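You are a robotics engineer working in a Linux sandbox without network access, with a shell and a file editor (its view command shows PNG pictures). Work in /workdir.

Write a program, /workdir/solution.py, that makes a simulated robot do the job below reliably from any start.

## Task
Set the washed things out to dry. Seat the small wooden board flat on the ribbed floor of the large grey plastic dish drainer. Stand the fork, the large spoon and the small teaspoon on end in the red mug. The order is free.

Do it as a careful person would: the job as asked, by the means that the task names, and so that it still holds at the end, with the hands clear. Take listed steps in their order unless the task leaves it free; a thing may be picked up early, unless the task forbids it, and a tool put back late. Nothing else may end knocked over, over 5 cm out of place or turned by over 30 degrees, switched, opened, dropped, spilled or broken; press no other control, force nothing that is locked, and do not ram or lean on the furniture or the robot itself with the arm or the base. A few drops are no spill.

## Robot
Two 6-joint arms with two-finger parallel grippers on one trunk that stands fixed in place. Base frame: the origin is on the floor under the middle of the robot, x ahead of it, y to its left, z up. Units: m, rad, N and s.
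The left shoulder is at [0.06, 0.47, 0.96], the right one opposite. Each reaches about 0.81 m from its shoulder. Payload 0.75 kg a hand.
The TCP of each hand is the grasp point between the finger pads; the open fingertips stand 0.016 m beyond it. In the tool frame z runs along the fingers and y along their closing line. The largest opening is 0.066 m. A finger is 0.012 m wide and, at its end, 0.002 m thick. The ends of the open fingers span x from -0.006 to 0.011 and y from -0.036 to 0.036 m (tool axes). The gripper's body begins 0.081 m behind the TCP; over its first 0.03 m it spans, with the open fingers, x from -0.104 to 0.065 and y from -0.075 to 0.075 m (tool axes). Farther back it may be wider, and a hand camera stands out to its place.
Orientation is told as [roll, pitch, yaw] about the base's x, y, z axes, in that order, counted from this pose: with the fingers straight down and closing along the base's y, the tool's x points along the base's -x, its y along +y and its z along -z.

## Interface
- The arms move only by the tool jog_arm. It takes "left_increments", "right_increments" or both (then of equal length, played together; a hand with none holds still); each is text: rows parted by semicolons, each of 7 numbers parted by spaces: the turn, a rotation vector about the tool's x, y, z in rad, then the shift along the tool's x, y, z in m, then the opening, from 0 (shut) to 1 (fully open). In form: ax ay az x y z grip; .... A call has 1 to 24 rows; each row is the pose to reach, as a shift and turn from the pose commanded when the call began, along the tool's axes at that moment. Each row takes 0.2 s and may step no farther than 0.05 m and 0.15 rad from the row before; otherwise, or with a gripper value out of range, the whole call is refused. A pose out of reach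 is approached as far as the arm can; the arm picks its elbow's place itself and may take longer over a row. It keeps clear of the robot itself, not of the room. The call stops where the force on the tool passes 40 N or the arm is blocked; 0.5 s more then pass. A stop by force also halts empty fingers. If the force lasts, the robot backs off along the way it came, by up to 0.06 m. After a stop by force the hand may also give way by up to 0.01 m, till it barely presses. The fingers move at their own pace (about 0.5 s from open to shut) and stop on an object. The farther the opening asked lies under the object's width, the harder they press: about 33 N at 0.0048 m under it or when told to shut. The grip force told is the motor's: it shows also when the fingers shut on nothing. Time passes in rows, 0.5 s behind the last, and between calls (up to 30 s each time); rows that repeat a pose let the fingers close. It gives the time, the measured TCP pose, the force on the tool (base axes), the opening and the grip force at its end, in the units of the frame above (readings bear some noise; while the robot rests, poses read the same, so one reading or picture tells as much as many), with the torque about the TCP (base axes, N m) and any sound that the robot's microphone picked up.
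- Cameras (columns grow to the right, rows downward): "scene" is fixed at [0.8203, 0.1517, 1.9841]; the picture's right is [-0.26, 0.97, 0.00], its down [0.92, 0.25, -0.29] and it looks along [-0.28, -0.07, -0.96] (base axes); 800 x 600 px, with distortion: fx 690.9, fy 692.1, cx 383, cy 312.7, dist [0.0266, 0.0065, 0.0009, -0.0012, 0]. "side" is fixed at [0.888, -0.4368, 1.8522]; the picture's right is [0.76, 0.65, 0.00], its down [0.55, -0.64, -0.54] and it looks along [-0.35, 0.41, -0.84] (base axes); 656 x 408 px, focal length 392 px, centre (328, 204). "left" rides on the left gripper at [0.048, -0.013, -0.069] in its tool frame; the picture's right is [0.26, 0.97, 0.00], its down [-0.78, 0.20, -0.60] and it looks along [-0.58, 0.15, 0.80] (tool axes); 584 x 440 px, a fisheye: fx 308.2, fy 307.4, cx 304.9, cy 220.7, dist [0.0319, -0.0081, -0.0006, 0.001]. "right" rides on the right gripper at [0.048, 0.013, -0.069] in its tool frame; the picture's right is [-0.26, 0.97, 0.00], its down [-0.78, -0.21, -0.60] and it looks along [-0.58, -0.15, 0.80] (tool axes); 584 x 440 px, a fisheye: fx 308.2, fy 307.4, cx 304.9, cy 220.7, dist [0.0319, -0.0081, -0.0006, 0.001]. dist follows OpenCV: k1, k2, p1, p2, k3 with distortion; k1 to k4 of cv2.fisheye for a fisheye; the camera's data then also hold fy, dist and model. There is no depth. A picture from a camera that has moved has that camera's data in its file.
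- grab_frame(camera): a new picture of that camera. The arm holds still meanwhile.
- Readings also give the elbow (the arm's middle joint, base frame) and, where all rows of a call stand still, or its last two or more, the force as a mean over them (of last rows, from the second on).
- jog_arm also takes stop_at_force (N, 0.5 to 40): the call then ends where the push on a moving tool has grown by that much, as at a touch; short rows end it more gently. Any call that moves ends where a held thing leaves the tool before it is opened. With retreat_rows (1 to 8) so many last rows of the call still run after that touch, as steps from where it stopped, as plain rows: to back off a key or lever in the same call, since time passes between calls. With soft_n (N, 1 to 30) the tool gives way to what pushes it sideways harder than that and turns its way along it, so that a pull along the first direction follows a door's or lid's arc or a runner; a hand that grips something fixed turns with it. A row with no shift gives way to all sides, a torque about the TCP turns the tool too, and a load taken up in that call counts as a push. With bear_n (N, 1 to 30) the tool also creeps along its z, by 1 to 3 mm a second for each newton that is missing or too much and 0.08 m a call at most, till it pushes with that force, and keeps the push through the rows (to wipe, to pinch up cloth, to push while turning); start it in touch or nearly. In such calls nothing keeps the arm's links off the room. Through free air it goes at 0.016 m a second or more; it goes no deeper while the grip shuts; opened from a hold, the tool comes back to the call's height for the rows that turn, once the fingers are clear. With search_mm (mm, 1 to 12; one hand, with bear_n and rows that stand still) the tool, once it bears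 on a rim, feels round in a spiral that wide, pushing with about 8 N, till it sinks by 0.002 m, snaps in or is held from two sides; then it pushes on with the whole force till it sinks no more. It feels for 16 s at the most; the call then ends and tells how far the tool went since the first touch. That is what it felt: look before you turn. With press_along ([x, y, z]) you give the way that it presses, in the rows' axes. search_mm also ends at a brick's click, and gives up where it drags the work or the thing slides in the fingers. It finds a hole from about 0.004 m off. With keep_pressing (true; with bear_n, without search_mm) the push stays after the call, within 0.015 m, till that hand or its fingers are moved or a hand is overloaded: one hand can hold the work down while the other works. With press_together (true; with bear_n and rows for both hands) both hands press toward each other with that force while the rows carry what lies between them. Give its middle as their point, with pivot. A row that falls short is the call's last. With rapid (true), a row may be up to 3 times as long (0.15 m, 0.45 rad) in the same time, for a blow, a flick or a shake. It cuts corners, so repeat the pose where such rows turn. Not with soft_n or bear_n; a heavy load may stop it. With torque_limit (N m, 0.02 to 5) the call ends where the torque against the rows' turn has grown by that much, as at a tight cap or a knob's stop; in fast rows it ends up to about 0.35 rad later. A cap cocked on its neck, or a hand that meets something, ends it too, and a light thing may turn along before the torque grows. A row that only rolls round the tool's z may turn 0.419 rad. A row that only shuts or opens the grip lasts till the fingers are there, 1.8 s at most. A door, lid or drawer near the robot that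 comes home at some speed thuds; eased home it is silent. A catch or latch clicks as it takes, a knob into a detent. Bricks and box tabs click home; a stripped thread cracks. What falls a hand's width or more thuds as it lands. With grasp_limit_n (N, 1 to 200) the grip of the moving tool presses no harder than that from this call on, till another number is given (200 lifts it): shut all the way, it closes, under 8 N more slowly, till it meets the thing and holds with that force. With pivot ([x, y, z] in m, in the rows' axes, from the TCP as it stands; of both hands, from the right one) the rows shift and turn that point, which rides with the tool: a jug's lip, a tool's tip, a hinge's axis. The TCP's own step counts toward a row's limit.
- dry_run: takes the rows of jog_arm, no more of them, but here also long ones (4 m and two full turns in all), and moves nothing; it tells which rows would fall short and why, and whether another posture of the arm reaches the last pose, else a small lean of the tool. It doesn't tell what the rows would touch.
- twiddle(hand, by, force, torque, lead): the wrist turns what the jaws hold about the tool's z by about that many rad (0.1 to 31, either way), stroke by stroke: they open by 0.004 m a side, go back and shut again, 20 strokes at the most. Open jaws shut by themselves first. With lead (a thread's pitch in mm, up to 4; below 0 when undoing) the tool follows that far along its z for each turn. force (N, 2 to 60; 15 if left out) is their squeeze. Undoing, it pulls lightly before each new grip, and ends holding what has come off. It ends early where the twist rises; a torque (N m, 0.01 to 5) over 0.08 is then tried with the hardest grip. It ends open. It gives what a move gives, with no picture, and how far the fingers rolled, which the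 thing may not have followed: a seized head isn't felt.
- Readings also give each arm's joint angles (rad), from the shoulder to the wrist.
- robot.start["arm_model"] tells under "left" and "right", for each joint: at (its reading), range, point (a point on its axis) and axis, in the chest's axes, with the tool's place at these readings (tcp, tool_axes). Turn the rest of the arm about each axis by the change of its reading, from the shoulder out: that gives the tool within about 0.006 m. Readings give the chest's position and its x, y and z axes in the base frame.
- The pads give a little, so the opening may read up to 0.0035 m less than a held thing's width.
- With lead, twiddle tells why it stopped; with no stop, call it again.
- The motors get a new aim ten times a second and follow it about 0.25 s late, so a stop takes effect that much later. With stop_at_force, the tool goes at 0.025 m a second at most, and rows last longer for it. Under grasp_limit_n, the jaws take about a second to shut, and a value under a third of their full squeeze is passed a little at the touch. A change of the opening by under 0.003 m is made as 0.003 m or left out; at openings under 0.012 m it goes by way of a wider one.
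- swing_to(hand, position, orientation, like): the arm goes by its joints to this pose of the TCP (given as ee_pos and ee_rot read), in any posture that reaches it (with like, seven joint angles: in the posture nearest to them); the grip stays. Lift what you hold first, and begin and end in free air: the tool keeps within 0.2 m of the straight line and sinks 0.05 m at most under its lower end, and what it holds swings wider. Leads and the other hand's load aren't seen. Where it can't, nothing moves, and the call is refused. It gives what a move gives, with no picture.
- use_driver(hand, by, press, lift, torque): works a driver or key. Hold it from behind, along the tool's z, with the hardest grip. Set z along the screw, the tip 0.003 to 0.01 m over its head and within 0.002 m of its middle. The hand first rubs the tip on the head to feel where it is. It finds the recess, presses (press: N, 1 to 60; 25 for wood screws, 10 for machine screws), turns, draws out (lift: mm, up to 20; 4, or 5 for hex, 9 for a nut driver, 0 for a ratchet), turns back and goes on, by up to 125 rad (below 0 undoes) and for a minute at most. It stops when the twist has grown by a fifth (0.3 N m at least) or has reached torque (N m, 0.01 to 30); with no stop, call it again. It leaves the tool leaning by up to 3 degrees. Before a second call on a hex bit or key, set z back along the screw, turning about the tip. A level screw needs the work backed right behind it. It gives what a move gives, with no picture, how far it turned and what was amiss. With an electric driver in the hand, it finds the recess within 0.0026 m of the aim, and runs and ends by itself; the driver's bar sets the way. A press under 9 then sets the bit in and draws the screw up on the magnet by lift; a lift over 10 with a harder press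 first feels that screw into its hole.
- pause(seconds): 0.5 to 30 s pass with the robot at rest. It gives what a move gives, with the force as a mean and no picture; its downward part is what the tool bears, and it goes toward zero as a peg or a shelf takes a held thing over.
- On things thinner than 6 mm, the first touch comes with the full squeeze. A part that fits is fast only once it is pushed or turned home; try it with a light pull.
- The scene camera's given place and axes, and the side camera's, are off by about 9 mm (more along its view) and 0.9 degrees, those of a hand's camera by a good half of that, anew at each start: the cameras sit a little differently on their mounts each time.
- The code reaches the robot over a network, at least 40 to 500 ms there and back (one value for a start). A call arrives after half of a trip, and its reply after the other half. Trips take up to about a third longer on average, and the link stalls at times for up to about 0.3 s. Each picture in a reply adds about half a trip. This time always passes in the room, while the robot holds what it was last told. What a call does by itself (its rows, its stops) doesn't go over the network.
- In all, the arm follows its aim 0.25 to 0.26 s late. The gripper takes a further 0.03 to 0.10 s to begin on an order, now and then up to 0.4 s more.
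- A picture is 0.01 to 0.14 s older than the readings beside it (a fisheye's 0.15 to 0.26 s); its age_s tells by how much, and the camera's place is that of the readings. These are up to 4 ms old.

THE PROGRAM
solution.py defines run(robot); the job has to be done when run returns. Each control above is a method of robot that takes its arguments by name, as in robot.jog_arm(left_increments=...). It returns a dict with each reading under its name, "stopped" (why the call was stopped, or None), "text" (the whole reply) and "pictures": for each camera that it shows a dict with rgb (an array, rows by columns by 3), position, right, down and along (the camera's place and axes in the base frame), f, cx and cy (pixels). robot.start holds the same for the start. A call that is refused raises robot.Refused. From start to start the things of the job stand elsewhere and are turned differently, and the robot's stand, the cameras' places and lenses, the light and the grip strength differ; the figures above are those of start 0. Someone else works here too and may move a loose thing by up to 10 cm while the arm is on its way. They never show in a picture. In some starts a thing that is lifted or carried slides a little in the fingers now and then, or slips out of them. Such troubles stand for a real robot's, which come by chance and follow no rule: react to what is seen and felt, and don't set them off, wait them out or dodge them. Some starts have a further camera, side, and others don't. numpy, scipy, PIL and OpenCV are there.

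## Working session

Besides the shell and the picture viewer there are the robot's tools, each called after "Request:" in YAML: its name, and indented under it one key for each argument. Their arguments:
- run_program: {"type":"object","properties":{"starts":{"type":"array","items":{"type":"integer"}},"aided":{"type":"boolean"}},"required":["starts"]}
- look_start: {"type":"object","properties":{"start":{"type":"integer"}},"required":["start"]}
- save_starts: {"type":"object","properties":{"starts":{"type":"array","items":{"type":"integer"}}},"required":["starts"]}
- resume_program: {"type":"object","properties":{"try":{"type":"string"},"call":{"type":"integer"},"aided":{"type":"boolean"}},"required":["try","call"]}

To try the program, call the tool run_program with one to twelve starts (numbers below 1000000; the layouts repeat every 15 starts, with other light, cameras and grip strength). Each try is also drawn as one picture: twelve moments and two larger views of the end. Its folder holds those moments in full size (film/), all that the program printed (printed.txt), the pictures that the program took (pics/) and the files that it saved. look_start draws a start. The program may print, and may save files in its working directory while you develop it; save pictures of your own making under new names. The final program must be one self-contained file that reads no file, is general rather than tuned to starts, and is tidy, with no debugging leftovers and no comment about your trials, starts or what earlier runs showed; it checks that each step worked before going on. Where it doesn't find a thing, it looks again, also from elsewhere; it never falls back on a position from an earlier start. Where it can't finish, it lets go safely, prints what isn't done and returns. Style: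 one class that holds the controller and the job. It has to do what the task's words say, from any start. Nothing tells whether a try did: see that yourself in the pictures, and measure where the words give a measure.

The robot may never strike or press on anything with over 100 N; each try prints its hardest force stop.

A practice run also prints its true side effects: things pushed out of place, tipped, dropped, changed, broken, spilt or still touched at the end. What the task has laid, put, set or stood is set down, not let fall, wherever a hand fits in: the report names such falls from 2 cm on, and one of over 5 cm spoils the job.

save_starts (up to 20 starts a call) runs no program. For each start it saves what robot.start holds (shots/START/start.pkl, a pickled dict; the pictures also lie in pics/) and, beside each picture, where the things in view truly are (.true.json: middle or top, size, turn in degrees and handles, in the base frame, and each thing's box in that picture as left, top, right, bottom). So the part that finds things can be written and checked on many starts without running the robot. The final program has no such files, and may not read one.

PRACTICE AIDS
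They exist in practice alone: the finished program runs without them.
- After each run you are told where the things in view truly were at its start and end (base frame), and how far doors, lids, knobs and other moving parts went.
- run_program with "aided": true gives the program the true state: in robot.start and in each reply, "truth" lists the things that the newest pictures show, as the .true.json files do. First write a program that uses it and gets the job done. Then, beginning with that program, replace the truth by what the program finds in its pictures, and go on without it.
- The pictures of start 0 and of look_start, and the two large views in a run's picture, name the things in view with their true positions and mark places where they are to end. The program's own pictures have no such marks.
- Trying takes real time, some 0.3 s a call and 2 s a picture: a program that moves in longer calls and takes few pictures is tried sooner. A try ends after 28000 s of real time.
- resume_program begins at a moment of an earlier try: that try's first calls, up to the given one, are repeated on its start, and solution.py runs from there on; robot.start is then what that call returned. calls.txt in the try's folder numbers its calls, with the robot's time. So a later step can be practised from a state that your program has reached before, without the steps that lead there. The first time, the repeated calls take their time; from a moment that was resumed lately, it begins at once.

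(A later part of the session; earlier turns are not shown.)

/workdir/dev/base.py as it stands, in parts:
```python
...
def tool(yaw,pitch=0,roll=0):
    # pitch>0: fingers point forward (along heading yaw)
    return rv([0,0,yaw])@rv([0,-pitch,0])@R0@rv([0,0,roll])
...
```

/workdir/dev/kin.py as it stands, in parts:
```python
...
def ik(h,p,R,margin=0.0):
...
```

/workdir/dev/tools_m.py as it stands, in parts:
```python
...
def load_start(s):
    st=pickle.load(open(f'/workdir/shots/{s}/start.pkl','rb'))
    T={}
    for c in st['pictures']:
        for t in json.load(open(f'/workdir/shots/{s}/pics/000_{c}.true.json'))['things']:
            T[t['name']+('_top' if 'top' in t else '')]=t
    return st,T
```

```bash
cd /workdir; cat solution.py
```

```text
import numpy as np, pickle, time, cv2
from scipy.spatial.transform import Rotation as Rot
R0=np.diag([-1.,1.,-1.])
def rot_of(rpy): return Rot.from_euler('xyz',rpy).as_matrix()@R0
def rpy_of(R): return Rot.from_matrix(R@R0.T).as_euler('xyz')
def rv(v): return Rot.from_rotvec(v).as_matrix()
def tool(yaw,pitch=0,roll=0):
    # pitch>0: fingers point forward (along heading yaw)
    return rv([0,0,yaw])@rv([0,-pitch,0])@R0@rv([0,0,roll])
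class Dev:
    def __init__(s,robot):
        s.r=robot; s.last=robot.start; s.log=[('start',{},robot.start)]
        s.cmd={h:s.pose(h) for h in ('left','right')}
        s.grip={h:1.0 for h in ('left','right')}
    def call(s,name,**k):
        t=time.time()
        o=getattr(s.r,name)(**k)
        s.log.append((name,k,o))
        if 'left_ee_pos' in o: s.last=o
        return o
    def pose(s,h): return np.array(s.last[h+'_ee_pos']),rot_of(s.last[h+'_ee_rot'])
    def move(s,h,p,R,grip=None,step=0.03,hold=0,**k):
        p0,Ra=s.cmd[h]; p=np.array(p,float)
        g=s.grip[h] if grip is None else grip
        d=Ra.T@(p-p0); w=Rot.from_matrix(Ra.T@R).as_rotvec()
        n=max(1,int(np.ceil(max(np.linalg.norm(d)/step,np.linalg.norm(w)/0.13))))
        if n+hold>24:
            s.move(h,(p+p0)/2,Ra@rv(w/2),grip,step); return s.move(h,p,R,grip,step,hold,**k)
        rows=';'.join(' '.join('%.5f'%x for x in [*(w*f),*(d*f),g]) for f in [(i+1)/n for i in range(n)]+[1]*hold)
        o=s.call('jog_arm',**{h+'_increments':rows},**k)
        s.cmd[h]=(p,R); s.grip[h]=g
        pm,Rm=s.pose(h)
        print(len(s.log)-1,'move',h,'t',o['t'],'err',np.round((pm-p)*1000,1),np.round(np.degrees(Rot.from_matrix(Rm@R.T).as_rotvec()),1),'F',o[h+'_contact_force'],'w',o[h+'_width'],o['stopped'],list(o['pictures']))
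        return o
    def save(s):
        pickle.dump(s.log,open('log.pkl','wb'))
import numpy as np
from scipy.spatial.transform import Rotation as Rot
def Rx(a): c,s=np.cos(a),np.sin(a); return np.array([[1,0,0],[0,c,-s],[0,s,c]])
def Ry(a): c,s=np.cos(a),np.sin(a); return np.array([[c,0,s],[0,1,0],[-s,0,c]])
def Rz(a): c,s=np.cos(a),np.sin(a); return np.array([[c,-s,0],[s,c,0],[0,0,1]])
CT=np.array([[0,0,1.],[0,1,0],[-1,0,0]])
SH={'left':np.array([0.06,0.47,0.96]),'right':np.array([0.06,-0.47,0.96])}
SG={'left':np.array([-1,1,1,-1,1,-1.]),'right':np.ones(6)}
L1=np.hypot(.06,.3); D1=np.arctan2(.06,.3); L2=0.3; L3=0.2
LO=np.array([-3.054,-1.815,0.035,-3.054,-1.8326,-3.054]); HI=np.array([3.054,1.2217,3.1067,3.054,2.199,3.054])
def q6(h,j): return np.array(j)[[0,1,3,4,5,6]]*SG[h]
def q7(h,q): q=q*SG[h]; return [q[0],q[1],0.,q[2],q[3],q[4],q[5]]
def fk(h,q):
    A=Rz(q[0])@Ry(q[1]); E=SH[h]+A@[.06,0,.3]
    F=A@Ry(q[2]-np.pi/2); W=E+F[:,0]*L2
    R=F@Rx(q[3])@Ry(q[4])@Rx(q[5])@CT
    return W+R[:,2]*L3,R
def wrap(a): return (a+np.pi)%(2*np.pi)-np.pi
def ik(h,p,R,margin=0.0):
    W=np.asarray(p)-R[:,2]*L3-SH[h]; r=np.hypot(W[0],W[1]); d=np.hypot(r,W[2])
    if d>L1+L2-0.002: return []
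    w=np.arctan2(W[1],W[0])
    a=np.arccos((L1*L1+d*d-L2*L2)/(2*L1*d)); b=np.arccos((L1*L1+L2*L2-d*d)/(2*L1*L2))
    up=np.arctan2(r,W[2])-a; s=up-D1; e=np.pi-b+D1
    M=(Rz(w)@Ry(s+e-np.pi/2)).T@R@CT.T
    pp=np.arccos(np.clip(M[0,0],-1,1)); rr=np.arctan2(M[1,0],-M[2,0]); tt=np.arctan2(M[0,1],M[0,2])
    out=[np.array([w,s,e,rr,pp,tt]),np.array([w,s,e,wrap(rr+np.pi),-pp,wrap(tt+np.pi)])]
    return [q for q in out if np.all(q>LO+margin) and np.all(q<HI-margin)]
import numpy as np, pickle, cv2
from scipy.spatial.transform import Rotation as Rot
LAG_LO=np.array([-0.002,0.008,-0.003,-0.004,-0.002,-0.006]); LAG_HI=np.array([0.002,0.042,0.012,0.004,0.008,0.006])
def euler(R):
    M=R@R0.T; yaw=np.arctan2(M[1,0],M[0,0]); N=Rz(-yaw)@M
    return [float(np.arctan2(-N[1,2],N[1,1])),float(np.arctan2(-N[2,0],N[0,0])),float(yaw)]
def near(h,p,R,q0):
    qs=ik(h,p,R)
    return min(qs,key=lambda q:np.abs(q-q0).sum()) if qs else None
class Mo:
    def __init__(s,robot):
        s.r=robot; s.now=robot.start; s.log=[('start',{},robot.start)]
        s.off={h:np.zeros(6) for h in SH}; s.grip={h:1.0 for h in SH}; s.cmd={}; s.n=0
    def call(s,name,**k):
        o=getattr(s.r,name)(**k); s.log.append((name,k,o))
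        if 'left_ee_pos' in o: s.now=o
        if o['stopped']: print('STOP',o['stopped'])
        return o
    def save(s): pickle.dump(s.log,open('log.pkl','wb'))
    def q(s,h): return q6(h,s.now[h+'_joint angles'])+s.off[h]
    def pose(s,h): return fk(h,s.q(h))
    def swing(s,h,q):
        d=np.clip((q-s.q(h))/0.01,-1,1); c=q-s.off[h]-((LAG_LO+LAG_HI)/2-d*(LAG_HI-LAG_LO)/2)
        p,R=fk(h,c)
        s.call('swing_to',hand=h,position=p.tolist(),orientation=euler(R),like=list(map(float,q7(h,c)))); s.cmd[h]=c
    def follow(s,h,path,grip=None,step=0.025,hold=1,**k):
        if h not in s.cmd: s.swing(h,s.q(h))
        if grip is not None: s.grip[h]=grip
        q=s.q(h); c=s.cmd[h]; lag=q-s.off[h]-c
        small=np.abs(path[-1]-q)<0.05
        lo=np.where(small,np.minimum(lag,LAG_LO),LAG_LO); hi=np.where(small,np.maximum(lag,LAG_HI),LAG_HI)
        cs=[c]
        for nxt in path:
            (a,A),(b,B)=fk(h,q),fk(h,nxt)
            n=int(np.ceil(max(np.linalg.norm(a-b)/step,np.abs(nxt-q).max()/(step*4),1e-6)))
            d=(nxt-q)/n
            for i in range(n):
                q=q+d; lag=lag+(np.where(d>0,lo,hi)-lag)*np.minimum(1,np.abs(d)/0.01)
                new=q-s.off[h]-lag; (a,A),(b,B)=fk(h,cs[-1]),fk(h,new)
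                m=int(max(np.linalg.norm(a-b)/0.04,Rot.from_matrix(A.T@B).magnitude()/0.13))+1
                cs+=list(np.linspace(cs[-1],new,m+1)[1:])
        cs+=[cs[-1]]*hold
        for i in range(0,len(cs)-1,24):
            p0,A=fk(h,cs[i]); part=cs[i+1:i+25]
            rows=';'.join(' '.join('%.5f'%x for x in [*Rot.from_matrix(A.T@R).as_rotvec(),*(A.T@(p-p0)),s.grip[h]]) for p,R in (fk(h,c) for c in part))
            o=s.call('jog_arm',**{h+'_increments':rows},**k); s.cmd[h]=part[-1]
            if o['stopped']:
                del s.cmd[h]; return False
        return True
    def line(s,h,p,R=None,**k):
        p0,A=s.pose(h); R=A if R is None else R; p=np.array(p,float)
        w=Rot.from_matrix(A.T@R).as_rotvec(); st=k.get('step',0.025)
        n=int(max(np.linalg.norm(p-p0)/st,np.linalg.norm(w)/(3*st)))+1
        q=s.q(h); path=[]
        for i in range(1,n+1):
            q=near(h,p0+(p-p0)*i/n,A@rv(w*i/n),q)
            if q is None: print('NO IK',p); return False
            path.append(q)
        return s.follow(h,path,**k)
    def settle(s,h,p,R,tol=0.002,**k):
        for i in range(4):
            s.line(h,p,R,**k); e=s.pose(h)[0]-p
            print('   settle',np.round(e*1000,1),np.round(np.degrees(Rot.from_matrix(s.pose(h)[1]@R.T).as_rotvec()),1))
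            if np.linalg.norm(e)<tol: break
    def setgrip(s,h,g,n=3,**k):
        s.grip[h]=g
        return s.call('jog_arm',**{h+'_increments':';'.join(['0 0 0 0 0 0 %.3f'%g]*n)},**k)
    def touch(s,h,p,R,zmin,dz=0.004):
        p=np.array(p,float)
        while True:
            z=s.now[h+'_ee_pos'][2]; p[2]=s.pose(h)[0][2]-dz
            if p[2]<zmin: return False
            s.line(h,p,R,hold=0); mv=z-s.now[h+'_ee_pos'][2]
            print('   touch',s.now[h+'_ee_pos'],'%.1f'%(mv*1000),s.now[h+'_contact_force'],np.round(s.q(h)-s.off[h]-s.cmd[h],3))
            if mv<0.0006: return True
    def pic(s,c):
        o=s.call('grab_frame',camera=c); s.th={t['name']:t for t in o.get('truth',[]) if 'centre' in t}; return o['pictures'][c]
    def show(s,*names):
        s.pic('side'); 
        for n in names:
            t=s.th.get(n); print('   TRUTH',n,t and {k:v for k,v in t.items() if k not in('name','box','size')})
def run(robot):
    m=Mo(robot)
    try: job(m)
    finally: m.save()
import io,contextlib
quiet=lambda: contextlib.redirect_stdout(io.StringIO())
def job(m):
    h='left'; m.off[h]=np.radians([1,-.1,.2,-1.6,1.4,3]); N='small board'
    R=tool(-0.75,0.55); tip=np.array([0.53,0.016,0.94]); P=tip-R@[0.008,0,0.016]
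    m.follow(h,[near(h,P+[0,0,0.15],R,m.q(h))],grip=0.75); m.pic(h)
    with quiet():
        m.settle(h,P,R)
        while m.touch(h,P,R,0.9) and m.now['left_ee_pos'][2]>0.934: pass
    print(m.now['left_ee_pos'],m.now['left_contact_force']); m.pic(h); m.show(N)
    p=m.pose(h)[0]
    for k in (1,2,3):
        m.line(h,p+[-0.015*k,0,-0.004],R,step=0.005); print(m.pose(h)[0]-p,m.now['left_contact_force']); m.show(N)
    m.pic(h)
    m.line(h,m.pose(h)[0]+[0,0,0.08],R); m.pic(h); m.show(N)
    t=m.th[N]; a=np.radians(t['yaw']); c=np.array(t['centre']); u=np.array([np.cos(a),np.sin(a),0])
    az=a-0.3; R=tool(az,np.pi/2-0.05,np.pi/2)
    tip=c-u*(0.0675-0.028); P=tip-R@[0.003,0,0.016]
    q=[q for q in ik(h,P-R[:,2]*0.06+[0,0,0.12],R) if q[4]<0][0]; print(q)
    m.line(h,m.pose(h)[0]+[0,0,0.05]); m.follow(h,[q],grip=0.7); m.pic('side')
    m.settle(h,P-R[:,2]*0.06,R); m.pic(h); m.pic('side')
    m.settle(h,P,R,step=0.01); m.pic(h); m.show(N)
    o=m.setgrip(h,0); print('w',o['left_width'],o['left_gripper_force']); m.show(N); m.pic(h)
    p,R=m.pose(h); f=R.T@(c-p); ub=R.T@u; nb=R.T@[0,0,1]
    m.line(h,p+[0,0,0.02],R,step=0.006); m.show(N)
    m.line(h,p+[0.03,0,0.15],R); m.show(N); m.pic(h)
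    hd=np.radians(-6); th=np.radians(50); e=np.array([np.cos(hd),np.sin(hd),0]); Z=np.array([0,0,1.])
    d=e*np.cos(th)-Z*np.sin(th); n=e*np.sin(th)+Z*np.cos(th)
    R=np.c_[d,n,np.cross(d,n)]@np.c_[ub,nb,np.cross(ub,nb)].T
    far=np.array([0.702,0.315,0.924])+e*0.09; P=far-d*0.0675-R@f
    q=near(h,P+[0,0,0.11],R,m.q(h)); print(m.q(h),q)
    m.line(h,m.pose(h)[0]+[0,0.05,0.06])
    m.follow(h,[q]); m.show(N); m.pic(h)
    m.settle(h,P+[0,0,0.02],R); m.show(N)
    while m.touch(h,P,R,P[2]-0.015) and m.pose(h)[0][2]>P[2]+0.008: pass
    print(P); m.show(N); m.pic(h)
    p=m.pose(h)[0]
    for g in (0.3,0.5,0.75,1): m.setgrip(h,g,1); m.show(N)
    m.pic(h)
    low=p+R@[0.003,0,0.016]-n*0.035; end=far-e*0.145; end[2]=0.932
    for k in (1,2,3,4):
        m.line(h,p+(end-low)*k/4,R,step=0.005); print(m.now['left_ee_pos'],m.now['left_contact_force']); m.show(N)
    m.pic(h)
    m.line(h,m.pose(h)[0]-e*0.015+[0,0,0.015],R,step=0.005); m.show(N)
    m.line(h,m.pose(h)[0]+[-0.01,0,0.12],R); m.show(N,'plastic dish drainer'); m.pic(h); m.pic('scene')
```

```bash
cd /workdir; cat dev/cam.py dev/reg.py dev/getobs.py dev/fit2.py tools_m.py
```

```text
import numpy as np, cv2
from scipy.spatial.transform import Rotation as Rot
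class Cam:
    def __init__(s,pic):
        s.rgb=pic['rgb']; s.p=np.array(pic['position'],float)
        M=np.array([pic['right'],pic['down'],pic['along']],float).T
        u,_,vt=np.linalg.svd(M); s.R=u@vt
        s.fx=pic['f']; s.fy=pic.get('fy',pic['f']); s.cx=pic['cx']; s.cy=pic['cy']
        s.dist=np.array(pic.get('dist',[0]*5),float); s.fish=pic.get('model')=='fisheye'
    def proj(s,P):
        Q=(np.asarray(P,float)-s.p)@s.R
        X,Y,Z=Q[...,0],Q[...,1],Q[...,2]
        k=s.dist
        if s.fish:
            r=np.hypot(X,Y)+1e-12; t=np.arctan2(r,Z); t2=t*t
            m=t*(1+t2*(k[0]+t2*(k[1]+t2*(k[2]+t2*k[3]))))/r
            x,y=X*m,Y*m
        else:
            Z=np.maximum(Z,1e-3); a,b=X/Z,Y/Z; r2=a*a+b*b
            m=1+r2*(k[0]+r2*(k[1]+r2*k[4]))
            x=a*m+2*k[2]*a*b+k[3]*(r2+2*a*a); y=b*m+k[2]*(r2+2*b*b)+2*k[3]*a*b
        return np.stack([x*s.fx+s.cx,y*s.fy+s.cy],-1)
    def ray(s,uv):
        uv=np.asarray(uv,float); x=(uv[...,0]-s.cx)/s.fx; y=(uv[...,1]-s.cy)/s.fy; k=s.dist
        if s.fish:
            d=np.hypot(x,y)+1e-12; t=d.copy()
            for _ in range(8):
                t2=t*t; t=d/(1+t2*(k[0]+t2*(k[1]+t2*(k[2]+t2*k[3]))))
            v=np.stack([x/d*np.sin(t),y/d*np.sin(t),np.cos(t)],-1)
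        else:
            a,b=x.copy(),y.copy()
            for _ in range(8):
                r2=a*a+b*b; m=1+r2*(k[0]+r2*(k[1]+r2*k[4]))
                a,b=(x-2*k[2]*a*b-k[3]*(r2+2*a*a))/m,(y-k[2]*(r2+2*b*b)-2*k[3]*a*b)/m
            v=np.stack([a,b,np.ones_like(a)],-1); v/=np.linalg.norm(v,axis=-1,keepdims=True)
        return v@s.R.T
    def hit(s,uv,z):
        v=s.ray(uv); return s.p+v*((z-s.p[2])/v[...,2])[...,None]
    def ortho(s,x0,x1,y0,y1,z,res,img=None):
        X,Y=np.meshgrid(np.arange(x0,x1,res),np.arange(y0,y1,res),indexing='ij')
        uv=s.proj(np.stack([X,Y,np.full_like(X,z)],-1)).astype(np.float32)
        return cv2.remap(s.rgb if img is None else img,uv[...,0],uv[...,1],cv2.INTER_LINEAR)
import numpy as np, cv2, copy
from scipy.spatial.transform import Rotation as Rot
from scipy.optimize import least_squares
ZC=0.9
def band(g,valid,s1,s2):
    g=np.log(g.astype(np.float32)+12); v=valid.astype(np.float32)
    def bl(a,s): return cv2.GaussianBlur(a*v,(0,0),s)/(cv2.GaussianBlur(v,(0,0),s)+1e-4)
    d=bl(g,s1)-bl(g,s2)
    return (d/np.sqrt(bl(d*d,s2*2)+1e-4)*v).astype(np.float32)
class Map:
    def __init__(s,cam,box=(0.46,1.05,-0.75,0.25),res=0.0015):
        s.box=box; s.res=res
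        X,Y=np.meshgrid(np.arange(box[0],box[1],res),np.arange(box[2],box[3],res),indexing='ij')
        s.P=np.stack([X,Y,np.full_like(X,ZC)],-1).astype(np.float32)
        s.img,s.valid=s.view(cam)
    def view(s,cam,mask=None):
        uv=cam.proj(s.P).astype(np.float32); g=cv2.cvtColor(cam.rgb,cv2.COLOR_RGB2GRAY)
        m=np.ones(g.shape,np.uint8) if mask is None else mask.astype(np.uint8)
        valid=cv2.remap(m,uv[...,0],uv[...,1],cv2.INTER_NEAREST)>0
        d=s.P-cam.p; dist=np.linalg.norm(d,axis=-1); foot=dist**2/np.abs(d[...,2])/cam.fx
        valid&=(foot<0.0045)
        lv=[g.astype(np.float32)]+[cv2.GaussianBlur(g.astype(np.float32),(0,0),k) for k in (1.2,2.5)]
        px=s.res/(dist/cam.fx)
        o=[cv2.remap(l,uv[...,0],uv[...,1],cv2.INTER_LINEAR) for l in lv]
        o=np.where(px>4,o[2],np.where(px>2,o[1],o[0]))
        return band(o,valid,1.0,5),valid
    def matches(s,cam,mask,reach,half=14,stride=14):
        img,valid=s.view(cam,mask); H,W=img.shape; out=[]
        for i in range(half,H-half,stride):
            for j in range(half,W-half,stride):
                if valid[i-half:i+half+1,j-half:j+half+1].mean()<0.9: continue
                a,b,c,d=max(0,i-half-reach),min(H,i+half+reach+1),max(0,j-half-reach),min(W,j+half+reach+1)
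                r=cv2.matchTemplate(s.img[a:b,c:d],img[i-half:i+half+1,j-half:j+half+1],cv2.TM_CCOEFF_NORMED)
                _,v,_,(x,y)=cv2.minMaxLoc(r)
                if v<0.35 or x in(0,r.shape[1]-1) or y in (0,r.shape[0]-1): continue
                dx=(r[y,x+1]-r[y,x-1])/(2*(2*v-r[y,x+1]-r[y,x-1])+1e-9); dy=(r[y+1,x]-r[y-1,x])/(2*(2*v-r[y+1,x]-r[y-1,x])+1e-9)
                out.append([*s.P[i,j,:2],s.box[0]+(a+y+dy+half)*s.res,s.box[2]+(c+x+dx+half)*s.res,v])
        return np.array(out).reshape(-1,5)
    def locate(s,cam,mask=None,verbose=False):
        cam=copy.copy(cam); n=0
        for reach,tol in ((30,0.006),(10,0.003),(4,0.002)):
            M=s.matches(cam,mask,reach)
            if len(M)<8: return None,0
            Hm,inl=cv2.findHomography(M[:,:2]*1000,M[:,2:4]*1000,cv2.RANSAC,tol*1000,maxIters=5000)
            if Hm is None: return None,0
            M0=len(M); M=M[inl[:,0]>0]; n=len(M)
            A=np.c_[M[:,:2],np.full(n,ZC)]; B=np.c_[M[:,2:4],np.full(n,ZC)]
            v=(A-cam.p)@cam.R
            def f(x):
                w=v@(Rot.from_rotvec(x[3:]).as_matrix()@cam.R).T; p=cam.p+x[:3]
                return ((p+w*((ZC-p[2])/w[:,2])[:,None]-B)[:,:2]*1000).ravel()
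            r=least_squares(f,np.zeros(6),loss='soft_l1',f_scale=0.7)
            cam.p=cam.p+r.x[:3]; cam.R=Rot.from_rotvec(r.x[3:]).as_matrix()@cam.R
            if verbose: print('   ',M0,n,np.sqrt(np.mean(r.fun**2)).round(2))
        return cam,n
from tools_m import *
from kin import *
from cam import *
from reg import *
obs={}
for s,run in ((0,'003'),(0,'004'),(3,'004'),(6,'004')):
  st,T=load_start(s); sc=Cam(st['pictures']['scene']); m=Map(sc)
  L=pickle.load(open(f'runs/{run}_start{s}/log.pkl','rb')); last=L[0][2]
  for i,(n,k,o) in enumerate(L):
    if o['stopped'] and run=='004': break
    if 'left_ee_pos' in o: last=o
    if n=='grab_frame' and k['camera']!='side':
        h=k['camera']; c=Cam(o['pictures'][h]); d,cnt=m.locate(c)
        if d is None or cnt<60: continue
        M=m.matches(d,None,3); M=M[(np.linalg.norm(M[:,:2]-M[:,2:4],axis=1)<0.002)&(M[:,4]>0.5)]
        M=M[np.random.default_rng(0).permutation(len(M))[:60]]
        A=np.c_[M[:,:2],np.full(len(M),ZC)]; B=np.c_[M[:,2:4],np.full(len(M),ZC)]
        q=q6(h,last[h+'_joint angles']); p,R=fk(h,q)
        c.rgb=None
        obs.setdefault(s,dict(sc=(sc.p,sc.R),o=[]))['o'].append(dict(h=h,q=q,p=np.array(last[h+'_ee_pos']),cp=c.p,cR=c.R,a=(A-d.p)@d.R,b=(B-sc.p)@sc.R,run=run,i=i))
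pickle.dump(obs,open('/tmp/obs2.pkl','wb'))
from tools_m import *
np.set_printoptions(precision=1,suppress=True,linewidth=200)
from kin import *
from base import rv
from scipy.optimize import least_squares
obs=pickle.load(open('/tmp/obs2.pkl','rb'))
def grav(q):
    p,R=fk('right',q); A=Rz(q[0])@Ry(q[1]); S=SH['right']; E=S+A@[.06,0,.3]; F=A@Ry(q[2]-np.pi/2); W=E+F[:,0]*.3
    g=np.array([0,0,-1.]); G=W+R[:,2]*0.09-R[:,0]*0.015
    ms=[((S+E)/2,0.8,1),((E+W)/2,0.8,2),(G,0.9,5)]
    ax=[(S,np.array([0,0,1.])),(S,A[:,1]),(E,A[:,1]),(W,F[:,0]),(W,(F@Rx(q[3]))[:,1]),(W,R[:,2])]
    return np.array([sum(m*np.cross(c-o,g)@a for c,m,l in ms if l>=j) for j,(o,a) in enumerate(ax)])*9.8
for mode in ('joint','rotonly','joint+flex','mixed','mixed+flex'):
 print(mode)
 for s,D in obs.items():
    O=D['o']
    for o in O: o['g']=grav(o['q']); o['fk']=fk(o['h'],o['q'])
    def pose(x,o):
        y=x[6:27] if o['h']=='right' else x[27:48]
        p,R=o['fk']; mp=R.T@(o['cp']-o['p'])+y[6:9]; mR=rv(y[9:12])@R.T@o['cR']
        dq=y[:6]+(y[12:18]*o['g'] if 'flex' in mode else 0)
        p2,R2=fk(o['h'],o['q']+dq); e=p2-p
        if mode=='rotonly': e=y[18:21]
        if 'mixed' in mode: e=e*x[48]+y[18:21]
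        return o['p']+e+R2@mp,R2@mR,e
    def f(x):
        r=[]; sp=D['sc'][0]+x[:3]; sR=rv(x[3:6])@D['sc'][1]
        for o in O:
            P,R,_=pose(x,o); u=o['a']@R.T; v=o['b']@sR.T
            r.append((((P+u*((.9-P[2])/u[:,2])[:,None])-(sp+v*((.9-sp[2])/v[:,2])[:,None]))[:,:2]*1000).ravel()/4)
        pr=np.r_[[.04]*6,[.005]*3,[.008]*3,[.01]*6,[.005]*3]
        return np.r_[np.concatenate(r),x/np.r_[[.009]*3,[.012]*3,pr,pr,1]]
    r=least_squares(f,np.zeros(49)+np.r_[np.zeros(48),.5]); x=r.x
    print(s,'rms %.2f'%(np.sqrt(np.mean(r.fun[:-49]**2))*4),'k %.2f'%x[48],'scene',x[:3]*1000,np.degrees(x[3:6]))
    for h,y in (('right',x[6:27]),('left',x[27:48])):
        e=np.array([pose(x,o)[2] for o in O if o['h']==h])*1000
        print('    ',h[0],'dq',np.degrees(y[:6]),'mnt',y[6:9]*1000,'flex',np.degrees(y[12:18]),'e',e.mean(0),e.std(0))
import pickle, json, numpy as np, cv2
from PIL import Image
def sheet(ims, cols, path, scale=1.0):
    ims=[cv2.resize(i,None,fx=scale,fy=scale,interpolation=cv2.INTER_AREA if scale<1 else cv2.INTER_CUBIC) if scale!=1 else i for i in ims]
    h=max(i.shape[0] for i in ims); w=max(i.shape[1] for i in ims)
    rows=(len(ims)+cols-1)//cols
    out=np.zeros((rows*h,cols*w,3),np.uint8)
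    for k,i in enumerate(ims):
        out[(k//cols)*h:(k//cols)*h+i.shape[0],(k%cols)*w:(k%cols)*w+i.shape[1]]=i
    Image.fromarray(out).save(path)
import sys; sys.path.insert(0,'/workdir/dev')
def load_start(s):
    st=pickle.load(open(f'/workdir/shots/{s}/start.pkl','rb'))
    T={}
    for c in st['pictures']:
        for t in json.load(open(f'/workdir/shots/{s}/pics/000_{c}.true.json'))['things']:
            T[t['name']+('_top' if 'top' in t else '')]=t
    return st,T
```

View /workdir/start0/pics/000_scene.png

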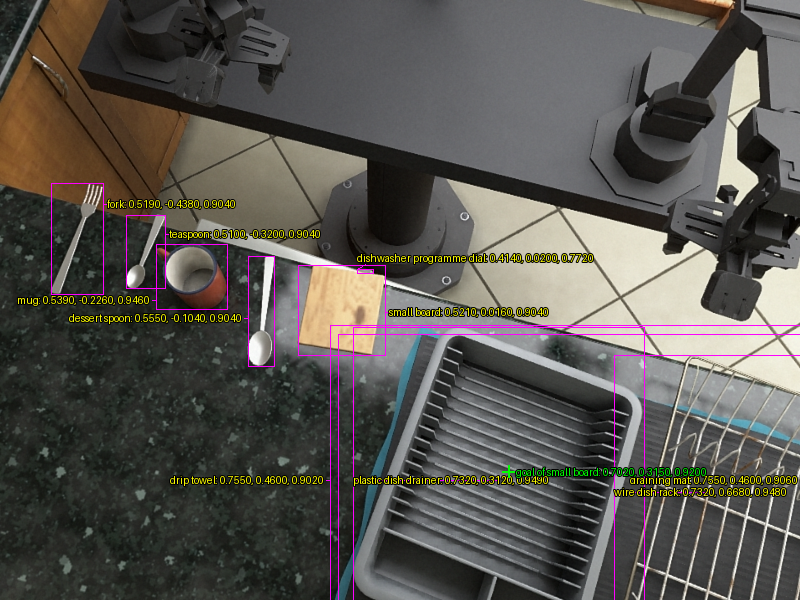

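```bash
cd /workdir; cat > /tmp/t.py <<'E'
from tools_m import *
from kin import *
from base import *
np.set_printoptions(precision=3,suppress=True,linewidth=200)
for s in range(15):
    st,T=load_start(s)
    print(s,'board',T['small board']['centre'],T['small board']['yaw'],'drainer',T['plastic dish drainer']['centre'],'mug',T['mug']['centre'], 'ds',T['dessert spoon']['centre'],T['dessert spoon']['yaw'])
for tilt in (0.3,0.55,0.65):
  R=tool(-0.75,tilt); tip=np.array([0.53,0.016,0.94]); P=tip-R@[0.008,0,0.016]
  for dz in (-0.02,0,0.05,0.1): print(tilt,dz,ik('left',P+[0,0,dz],R)[:1])
E
cp /tmp/t.py t_.py; python t_.py; rm t_.py
```

```text
0 board [0.521, 0.016, 0.904] 6.0 drainer [0.732, 0.312, 0.949] mug [0.539, -0.226, 0.946] ds [0.555, -0.104, 0.904] -78.0Traceback (most recent call last):
  File "/workdir/t_.py", line 7, in <module>
    print(s,'board',T['small board']['centre'],T['small board']['yaw'],'drainer',T['plastic dish drainer']['centre'],'mug',T['mug']['centre'], 'ds',T['dessert spoon']['centre'],T['dessert spoon']['yaw'])
                                                                                 ~^^^^^^^^^^^^^^^^^^^^^^^^
KeyError: 'plastic dish drainer'
```

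```bash
cd /workdir; cat > t_.py <<'E'
from tools_m import *
from kin import *
from base import *
np.set_printoptions(precision=3,suppress=True,linewidth=200)
for s in range(15):
    st,T=load_start(s)
    g=lambda n,k='centre': T[n][k] if n in T else None
    print(s,'board',g('small board'),g('small board','yaw'),'drainer',g('plastic dish drainer'),'mug',g('mug'), 'ds',g('dessert spoon'),g('dessert spoon','yaw'))
for tilt in (0.3,0.55,0.65):
  R=tool(-0.75,tilt); tip=np.array([0.53,0.016,0.94]); P=tip-R@[0.008,0,0.016]
  for dz in (-0.02,0,0.05,0.1): print(tilt,dz,ik('left',P+[0,0,dz],R)[:1])
E
python t_.py; rm t_.py
```

```text
0 board [0.521, 0.016, 0.904] 6.0 drainer [0.732, 0.312, 0.949] mug [0.539, -0.226, 0.946] ds [0.555, -0.104, 0.904] -78.0
1 board [0.538, 0.039, 0.904] 160.0 drainer None mug [0.505, -0.196, 0.946] ds [0.52, -0.1, 0.904] -90.0
2 board [0.524, 0.042, 0.904] -30.0 drainer None mug [0.527, -0.21, 0.946] ds [0.639, -0.102, 0.904] 101.0
3 board [0.557, 0.042, 0.904] 71.0 drainer None mug [0.506, -0.182, 0.946] ds [0.538, -0.091, 0.904] -82.0
4 board [0.562, 0.092, 0.904] 102.0 drainer None mug [0.586, -0.172, 0.946] ds [0.56, -0.055, 0.904] 104.0
5 board [0.577, -0.07, 0.904] 176.0 drainer None mug [0.511, -0.318, 0.946] ds [0.594, -0.182, 0.904] 95.0
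6 board [0.52, 0.008, 0.904] 91.0 drainer [0.732, 0.312, 0.949] mug [0.607, -0.21, 0.946] ds [0.52, -0.1, 0.904] -90.0
7 board [0.537, 0.062, 0.904] 99.0 drainer [0.732, 0.362, 0.949] mug [0.589, -0.163, 0.946] ds [0.526, -0.06, 0.904] -99.0
8 board [0.535, 0.094, 0.904] 76.0 drainer None mug [0.61, -0.171, 0.946] ds [0.52, -0.05, 0.904] -90.0
9 board [0.515, 0.086, 0.904] -6.0 drainer None mug [0.641, -0.156, 0.946] ds [0.52, -0.05, 0.904] -90.0
10 board [0.533, 0.031, 0.904] 139.0 drainer [0.732, 0.312, 0.949] mug [0.597, -0.186, 0.946] ds [0.52, -0.1, 0.904] -90.0
11 board [0.525, 0.037, 0.904] -150.0 drainer [0.732, 0.312, 0.949] mug [0.507, -0.134, 0.946] ds [0.619, -0.163, 0.904] -1.0
12 board [0.579, 0.076, 0.904] -146.0 drainer None mug [0.587, -0.159, 0.946] ds [0.52, -0.05, 0.904] -90.0
13 board [0.523, 0.025, 0.904] 151.0 drainer None mug [0.573, -0.228, 0.946] ds [0.589, -0.106, 0.904] -99.0
14 board [0.575, 0.103, 0.904] -4.0 drainer [0.782, 0.362, 0.949] mug [0.645, -0.177, 0.946] ds [0.576, -0.036, 0.904] 88.0
0.3 -0.02 []
0.3 0 []
0.3 0.05 []
0.3 0.1 []
0.55 -0.02 [array([-0.772,  0.753,  0.917,  0.014,  0.922, -0.027])]
0.55 0 [array([-0.772,  0.746,  0.863,  0.014,  0.983, -0.026])]
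0.55 0.05 [array([-0.772,  0.762,  0.667,  0.012,  1.163, -0.023])]
0.55 0.1 []
0.65 -0.02 [array([-0.772,  0.679,  1.09 ,  0.02 ,  0.723, -0.033])]
0.65 0 [array([-0.772,  0.664,  1.049,  0.019,  0.779, -0.031])]
0.65 0.05 [array([-0.772,  0.649,  0.908,  0.017,  0.935, -0.028])]
0.65 0.1 [array([-0.772,  0.681,  0.683,  0.015,  1.127, -0.024])]
```

```bash
cd /workdir; sed -i 's/R=tool(-0.75,0.55); tip/R=tool(-0.75,0.62); tip/; s/near(h,P+\[0,0,0.15\],R,m.q(h))\],grip=0.75/near(h,P+[-0.02,0.02,0.08],R,m.q(h))],grip=0.75/; s/m.line(h,m.pose(h)\[0\]+\[0,0,0.08\],R); m.pic(h); m.show(N)/m.line(h,m.pose(h)[0]+[-0.02,0.02,0.08],R); m.pic(h); m.show(N)/; s/m.line(h,m.pose(h)\[0\]+\[0,0,0.05\]); m.follow/m.line(h,m.pose(h)[0]+[-0.03,0.03,0.05]); m.follow/' solution.py; tail -42 solution.py | head -22
```

```text
    h='left'; m.off[h]=np.radians([1,-.1,.2,-1.6,1.4,3]); N='small board'
    R=tool(-0.75,0.62); tip=np.array([0.53,0.016,0.94]); P=tip-R@[0.008,0,0.016]
    m.follow(h,[near(h,P+[-0.02,0.02,0.08],R,m.q(h))],grip=0.75); m.pic(h)
    with quiet():
        m.settle(h,P,R)
        while m.touch(h,P,R,0.9) and m.now['left_ee_pos'][2]>0.934: pass
    print(m.now['left_ee_pos'],m.now['left_contact_force']); m.pic(h); m.show(N)
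    p=m.pose(h)[0]
    for k in (1,2,3):
        m.line(h,p+[-0.015*k,0,-0.004],R,step=0.005); print(m.pose(h)[0]-p,m.now['left_contact_force']); m.show(N)
    m.pic(h)
    m.line(h,m.pose(h)[0]+[-0.02,0.02,0.08],R); m.pic(h); m.show(N)
    t=m.th[N]; a=np.radians(t['yaw']); c=np.array(t['centre']); u=np.array([np.cos(a),np.sin(a),0])
    az=a-0.3; R=tool(az,np.pi/2-0.05,np.pi/2)
    tip=c-u*(0.0675-0.028); P=tip-R@[0.003,0,0.016]
    q=[q for q in ik(h,P-R[:,2]*0.06+[0,0,0.12],R) if q[4]<0][0]; print(q)
    m.line(h,m.pose(h)[0]+[-0.03,0.03,0.05]); m.follow(h,[q],grip=0.7); m.pic('side')
    m.settle(h,P-R[:,2]*0.06,R); m.pic(h); m.pic('side')
    m.settle(h,P,R,step=0.01); m.pic(h); m.show(N)
    o=m.setgrip(h,0); print('w',o['left_width'],o['left_gripper_force']); m.show(N); m.pic(h)
    p,R=m.pose(h); f=R.T@(c-p); ub=R.T@u; nb=R.T@[0,0,1]
    m.line(h,p+[0,0,0.02],R,step=0.006); m.show(N)
```

Request:
run_program:
  starts: [0]
  aided: true

```text
start 0: the program crashed; ended at 65 s after 51 calls; force stops 4, the hardest at 42 N; side effects: sandwich board is still touched; picture: runs/010_start0/film.png
truly, at the start (base frame, m): small board middle [0.521, 0.016, 0.904], turned 6.0 degrees; plastic dish drainer top [0.702, 0.315, 0.92], turned -96.0 degrees; teaspoon middle [0.51, -0.32, 0.904], turned -90.0 degrees; fork middle [0.519, -0.438, 0.904], turned 92.0 degrees; dessert spoon middle [0.555, -0.104, 0.904], turned -78.0 degrees; mug middle [0.539, -0.226, 0.946], turned -109.0 degrees; dishwasher power button middle [0.404, -0.225, 0.776], slid to -0.0 (shut 0.0, open 0.003); dishwasher start button middle [0.407, -0.18, 0.753], slid to -0.0 (shut 0.0, open 0.003); dishwasher half load button middle [0.409, -0.142, 0.753], slid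 to -0.0 (shut 0.0, open 0.003); dishwasher cancel button middle [0.412, -0.105, 0.753], slid to -0.0 (shut 0.0, open 0.003); plastic dish drainer middle [0.732, 0.312, 0.949], turned -96.0 degrees; draining mat middle [0.755, 0.46, 0.906], turned -92.0 degrees; drip towel middle [0.755, 0.46, 0.902], turned -92.0 degrees; wire dish rack middle [0.732, 0.668, 0.948], turned -96.0 degrees; dishwasher programme dial middle [0.414, 0.02, 0.772], turned to -0.0 degrees (shut 0.0, open 120.0)
truly, at the end (base frame, m): small board middle [0.535, 0.062, 1.102], turned 5.0 degrees; plastic dish drainer top [0.702, 0.315, 0.92], turned -96.0 degrees; teaspoon middle [0.51, -0.32, 0.904], turned -90.0 degrees; fork middle [0.519, -0.438, 0.904], turned 92.0 degrees; dessert spoon middle [0.555, -0.104, 0.904], turned -78.0 degrees; mug middle [0.539, -0.226, 0.946], turned -109.0 degrees; dishwasher programme dial middle [0.414, 0.02, 0.772], turned to -0.0 degrees (shut 0.0, open 120.0); dishwasher power button middle [0.404, -0.225, 0.776], slid to -0.0 (shut 0.0, open 0.003); dishwasher cancel button middle [0.412, -0.105, 0.753], slid to -0.0 (shut 0.0, open 0.003); plastic dish drainer middle [0.732, 0.312, 0.949], turned -96.0 degrees; dishwasher start button middle [0.407, -0.18, 0.753], slid to -0.0 (shut 0.0, open 0.003); dishwasher half load button middle [0.409, -0.142, 0.753], slid to -0.0 (shut 0.0, open 0.003)
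truly, parts that move: dishwasher power button slides from 0 (shut) to 3 (open) mm: -0 at the start, -0 to -0 on the way, -0 at the end; dishwasher start button slides from 0 (shut) to 3 (open) mm: -0 at the start, -0 to -0 on the way, -0 at the end; dishwasher half load button slides from 0 (shut) to 3 (open) mm: -0 at the start, -0 to -0 on the way, -0 at the end; dishwasher cancel button slides from 0 (shut) to 3 (open) mm: -0 at the start, -0 to -0 on the way, -0 at the end; dishwasher programme dial turns from 0 (shut) to 120 (open) degrees: -0 at the start, -0 to -0 on the way, -0 at the end; dishwasher door turns from 0 (shut) to 88 (open) degrees: -0 at the start, -0 to -0 on the way, -0 at the end
0.02637993 -0.00099605 -0.00026222] [19.3, -17.0, 3.0]
   TRUTH small board {'centre': [0.509, 0.014, 0.904], 'yaw': 5.0, 'tilt': 0, 'foot_top_z': [0.9, 0.908]}
[-0.04400761 -0.00220074 -0.00063494] [17.4, -18.1, 1.3]
   TRUTH small board {'centre': [0.504, 0.014, 0.904], 'yaw': 5.0, 'tilt': 0, 'foot_top_z': [0.9, 0.908]}
   TRUTH small board {'centre': [0.504, 0.014, 0.904], 'yaw': 5.0, 'tilt': 0, 'foot_top_z': [0.9, 0.908]}
[-1.2493782   0.42764978  1.74683415 -1.29045481 -1.10741762  2.48503643]
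   settle [-1.   0.9  0.5] [-0.1  0.2  0.2]
STOP stopped in row 8 (left hand): the force on the tool passed its limit at 42 N (the readings are from after the stop); the commanded pose is now the measured one
   settle [-11.8   1.3  -0.6] [ 1.5 -0.1  0.7]
STOP stopped in row 3 (left hand): the force on the tool passed its limit at 40 N (the readings are from after the stop); the commanded pose is now the measured one
   settle [-11.7   0.6  -0.7] [1.4 0.  0.6]
STOP stopped in row 3 (left hand): the force on the tool passed its limit at 41 N (the readings are from after the stop); the commanded pose is now the measured one
   settle [-12.   -0.1  -0.6] [1.5 0.  0.8]
STOP stopped in row 3 (left hand): the force on the tool passed its limit at 40 N (the readings are from after the stop); the commanded pose is now the measured one
   settle [-12.    0.1  -1.2] [1.5 0.2 0.8]
   TRUTH small board {'centre': [0.504, 0.014, 0.904], 'yaw': 5.0, 'tilt': 0, 'foot_top_z': [0.9, 0.908]}
w 0.0073 32.8
   TRUTH small board {'centre': [0.504, 0.014, 0.905], 'yaw': 5.0, 'tilt': 1, 'foot_top_z': [0.9, 0.909]}
   TRUTH small board {'centre': [0.504, 0.014, 0.916], 'yaw': 5.0, 'tilt': 3, 'foot_top_z': [0.907, 0.925]}
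   TRUTH small board {'centre': [0.536, 0.012, 1.05], 'yaw': 5.0, 'tilt': 4, 'foot_top_z': [1.04, 1.06]}
[-1.10354671  0.51125467  1.49449066 -1.32292527 -0.93856539  2.67935988] None
Traceback (most recent call last):
  File "solution.py", line 148, in run
    try: job(m)
         ~~~^^^
  File "solution.py", line 182, in job
    m.follow(h,[q]); m.show(N); m.pic(h)
    ~~~~~~~~^^^^^^^
  File "solution.py", line 94, in follow
    small=np.abs(path[-1]-q)<0.05
                 ~~~~~~~~^~
TypeError: unsupported operand type(s) for -: 'NoneType' and 'float'
```

```bash
cd /workdir; head -30 runs/010_start0/printed.txt; cat runs/010_start0/calls.txt | cut -c1-110 | head -60; ls runs/010_start0/pics
```

```text
[0.5267, 0.0091, 0.9299] [-1.7, 1.6, 5.6]
   TRUTH small board {'centre': [0.521, 0.016, 0.904], 'yaw': 6.0, 'tilt': 0, 'foot_top_z': [0.9, 0.908]}
[-0.01153003  0.00259805 -0.00084909] [19.8, -18.0, 2.8]
   TRUTH small board {'centre': [0.518, 0.016, 0.904], 'yaw': 6.0, 'tilt': 0, 'foot_top_z': [0.9, 0.908]}
[-0.02637993 -0.00099605 -0.00026222] [19.3, -17.0, 3.0]
   TRUTH small board {'centre': [0.509, 0.014, 0.904], 'yaw': 5.0, 'tilt': 0, 'foot_top_z': [0.9, 0.908]}
[-0.04400761 -0.00220074 -0.00063494] [17.4, -18.1, 1.3]
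   TRUTH small board {'centre': [0.504, 0.014, 0.904], 'yaw': 5.0, 'tilt': 0, 'foot_top_z': [0.9, 0.908]}
   TRUTH small board {'centre': [0.504, 0.014, 0.904], 'yaw': 5.0, 'tilt': 0, 'foot_top_z': [0.9, 0.908]}
[-1.2493782   0.42764978  1.74683415 -1.29045481 -1.10741762  2.48503643]
   settle [-1.   0.9  0.5] [-0.1  0.2  0.2]
STOP stopped in row 8 (left hand): the force on the tool passed its limit at 42 N (the readings are from after the stop); the commanded pose is now the measured one
   settle [-11.8   1.3  -0.6] [ 1.5 -0.1  0.7]
STOP stopped in row 3 (left hand): the force on the tool passed its limit at 40 N (the readings are from after the stop); the commanded pose is now the measured one
   settle [-11.7   0.6  -0.7] [1.4 0.  0.6]
STOP stopped in row 3 (left hand): the force on the tool passed its limit at 41 N (the readings are from after the stop); the commanded pose is now the measured one
   settle [-12.   -0.1  -0.6] [1.5 0.  0.8]
STOP stopped in row 3 (left hand): the force on the tool passed its limit at 40 N (the readings are from after the stop); the commanded pose is now the measured one
   settle [-12.    0.1  -1.2] [1.5 0.2 0.8]
   TRUTH small board {'centre': [0.504, 0.014, 0.904], 'yaw': 5.0, 'tilt': 0, 'foot_top_z': [0.9, 0.908]}
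w 0.0073 32.8
   TRUTH small board {'centre': [0.504, 0.014, 0.905], 'yaw': 5.0, 'tilt': 1, 'foot_top_z': [0.9, 0.909]}
   TRUTH small board {'centre': [0.504, 0.014, 0.916], 'yaw': 5.0, 'tilt': 3, 'foot_top_z': [0.907, 0.925]}
   TRUTH small board {'centre': [0.536, 0.012, 1.05], 'yaw': 5.0, 'tilt': 4, 'foot_top_z': [1.04, 1.06]}
[-1.10354671  0.51125467  1.49449066 -1.32292527 -0.93856539  2.67935988] None
Traceback (most recent call last):
1 0.9 s swing_to
2 5.8 s jog_arm
3 6.2 s grab_frame
4 8.2 s jog_arm
5 9.2 s jog_arm
6 10.3 s jog_arm
7 11.3 s jog_arm
8 12.4 s jog_arm
9 13.4 s jog_arm
10 14.5 s jog_arm
11 15.6 s jog_arm
12 16.6 s jog_arm
13 17.8 s jog_arm
14 18.1 s grab_frame
15 18.6 s grab_frame
16 20.7 s jog_arm
17 21.0 s grab_frame
18 23.0 s jog_arm
19 23.4 s grab_frame
20 25.5 s jog_arm
21 25.9 s grab_frame
22 26.4 s grab_frame
23 28.4 s jog_arm
24 28.8 s grab_frame
25 29.3 s grab_frame
26 31.3 s jog_arm
27 37.0 s jog_arm
28 38.4 s jog_arm
29 38.8 s grab_frame
30 41.0 s jog_arm
31 41.3 s grab_frame
32 41.9 s grab_frame
33 44.5 s jog_arm
34 45.6 s swing_to
35 47.0 s jog_arm
36 48.1 s swing_to
37 49.6 s jog_arm
38 50.6 s swing_to
39 52.0 s jog_arm
40 52.4 s grab_frame
41 53.0 s grab_frame
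42 54.8 s jog_arm
43 55.1 s grab_frame
44 55.7 s grab_frame
45 56.9 s swing_to
46 58.8 s jog_arm
47 59.1 s grab_frame
48 61.8 s jog_arm
49 62.1 s grab_frame
50 62.6 s grab_frame
51 64.7 s jog_arm
000_left.json
000_left.png
000_right.json
000_right.png
000_scene.json
000_scene.png
000_side.json
000_side.png
004_left.json
004_left.png
017_left.json
017_left.png
018_side.json
018_side.png
020_side.json
020_side.png
023_side.json
023_side.png
025_side.json
025_side.png
026_left.json
026_left.png
029_left.json
029_left.png
030_side.json
030_side.png
035_side.json
035_side.png
037_left.json
037_left.png
038_side.json
038_side.png
048_left.json
048_left.png
049_side.json
049_side.png
052_side.json
052_side.png
053_left.json
053_left.png
056_side.json
056_side.png
059_side.json
059_side.png
060_left.json
060_left.png
```

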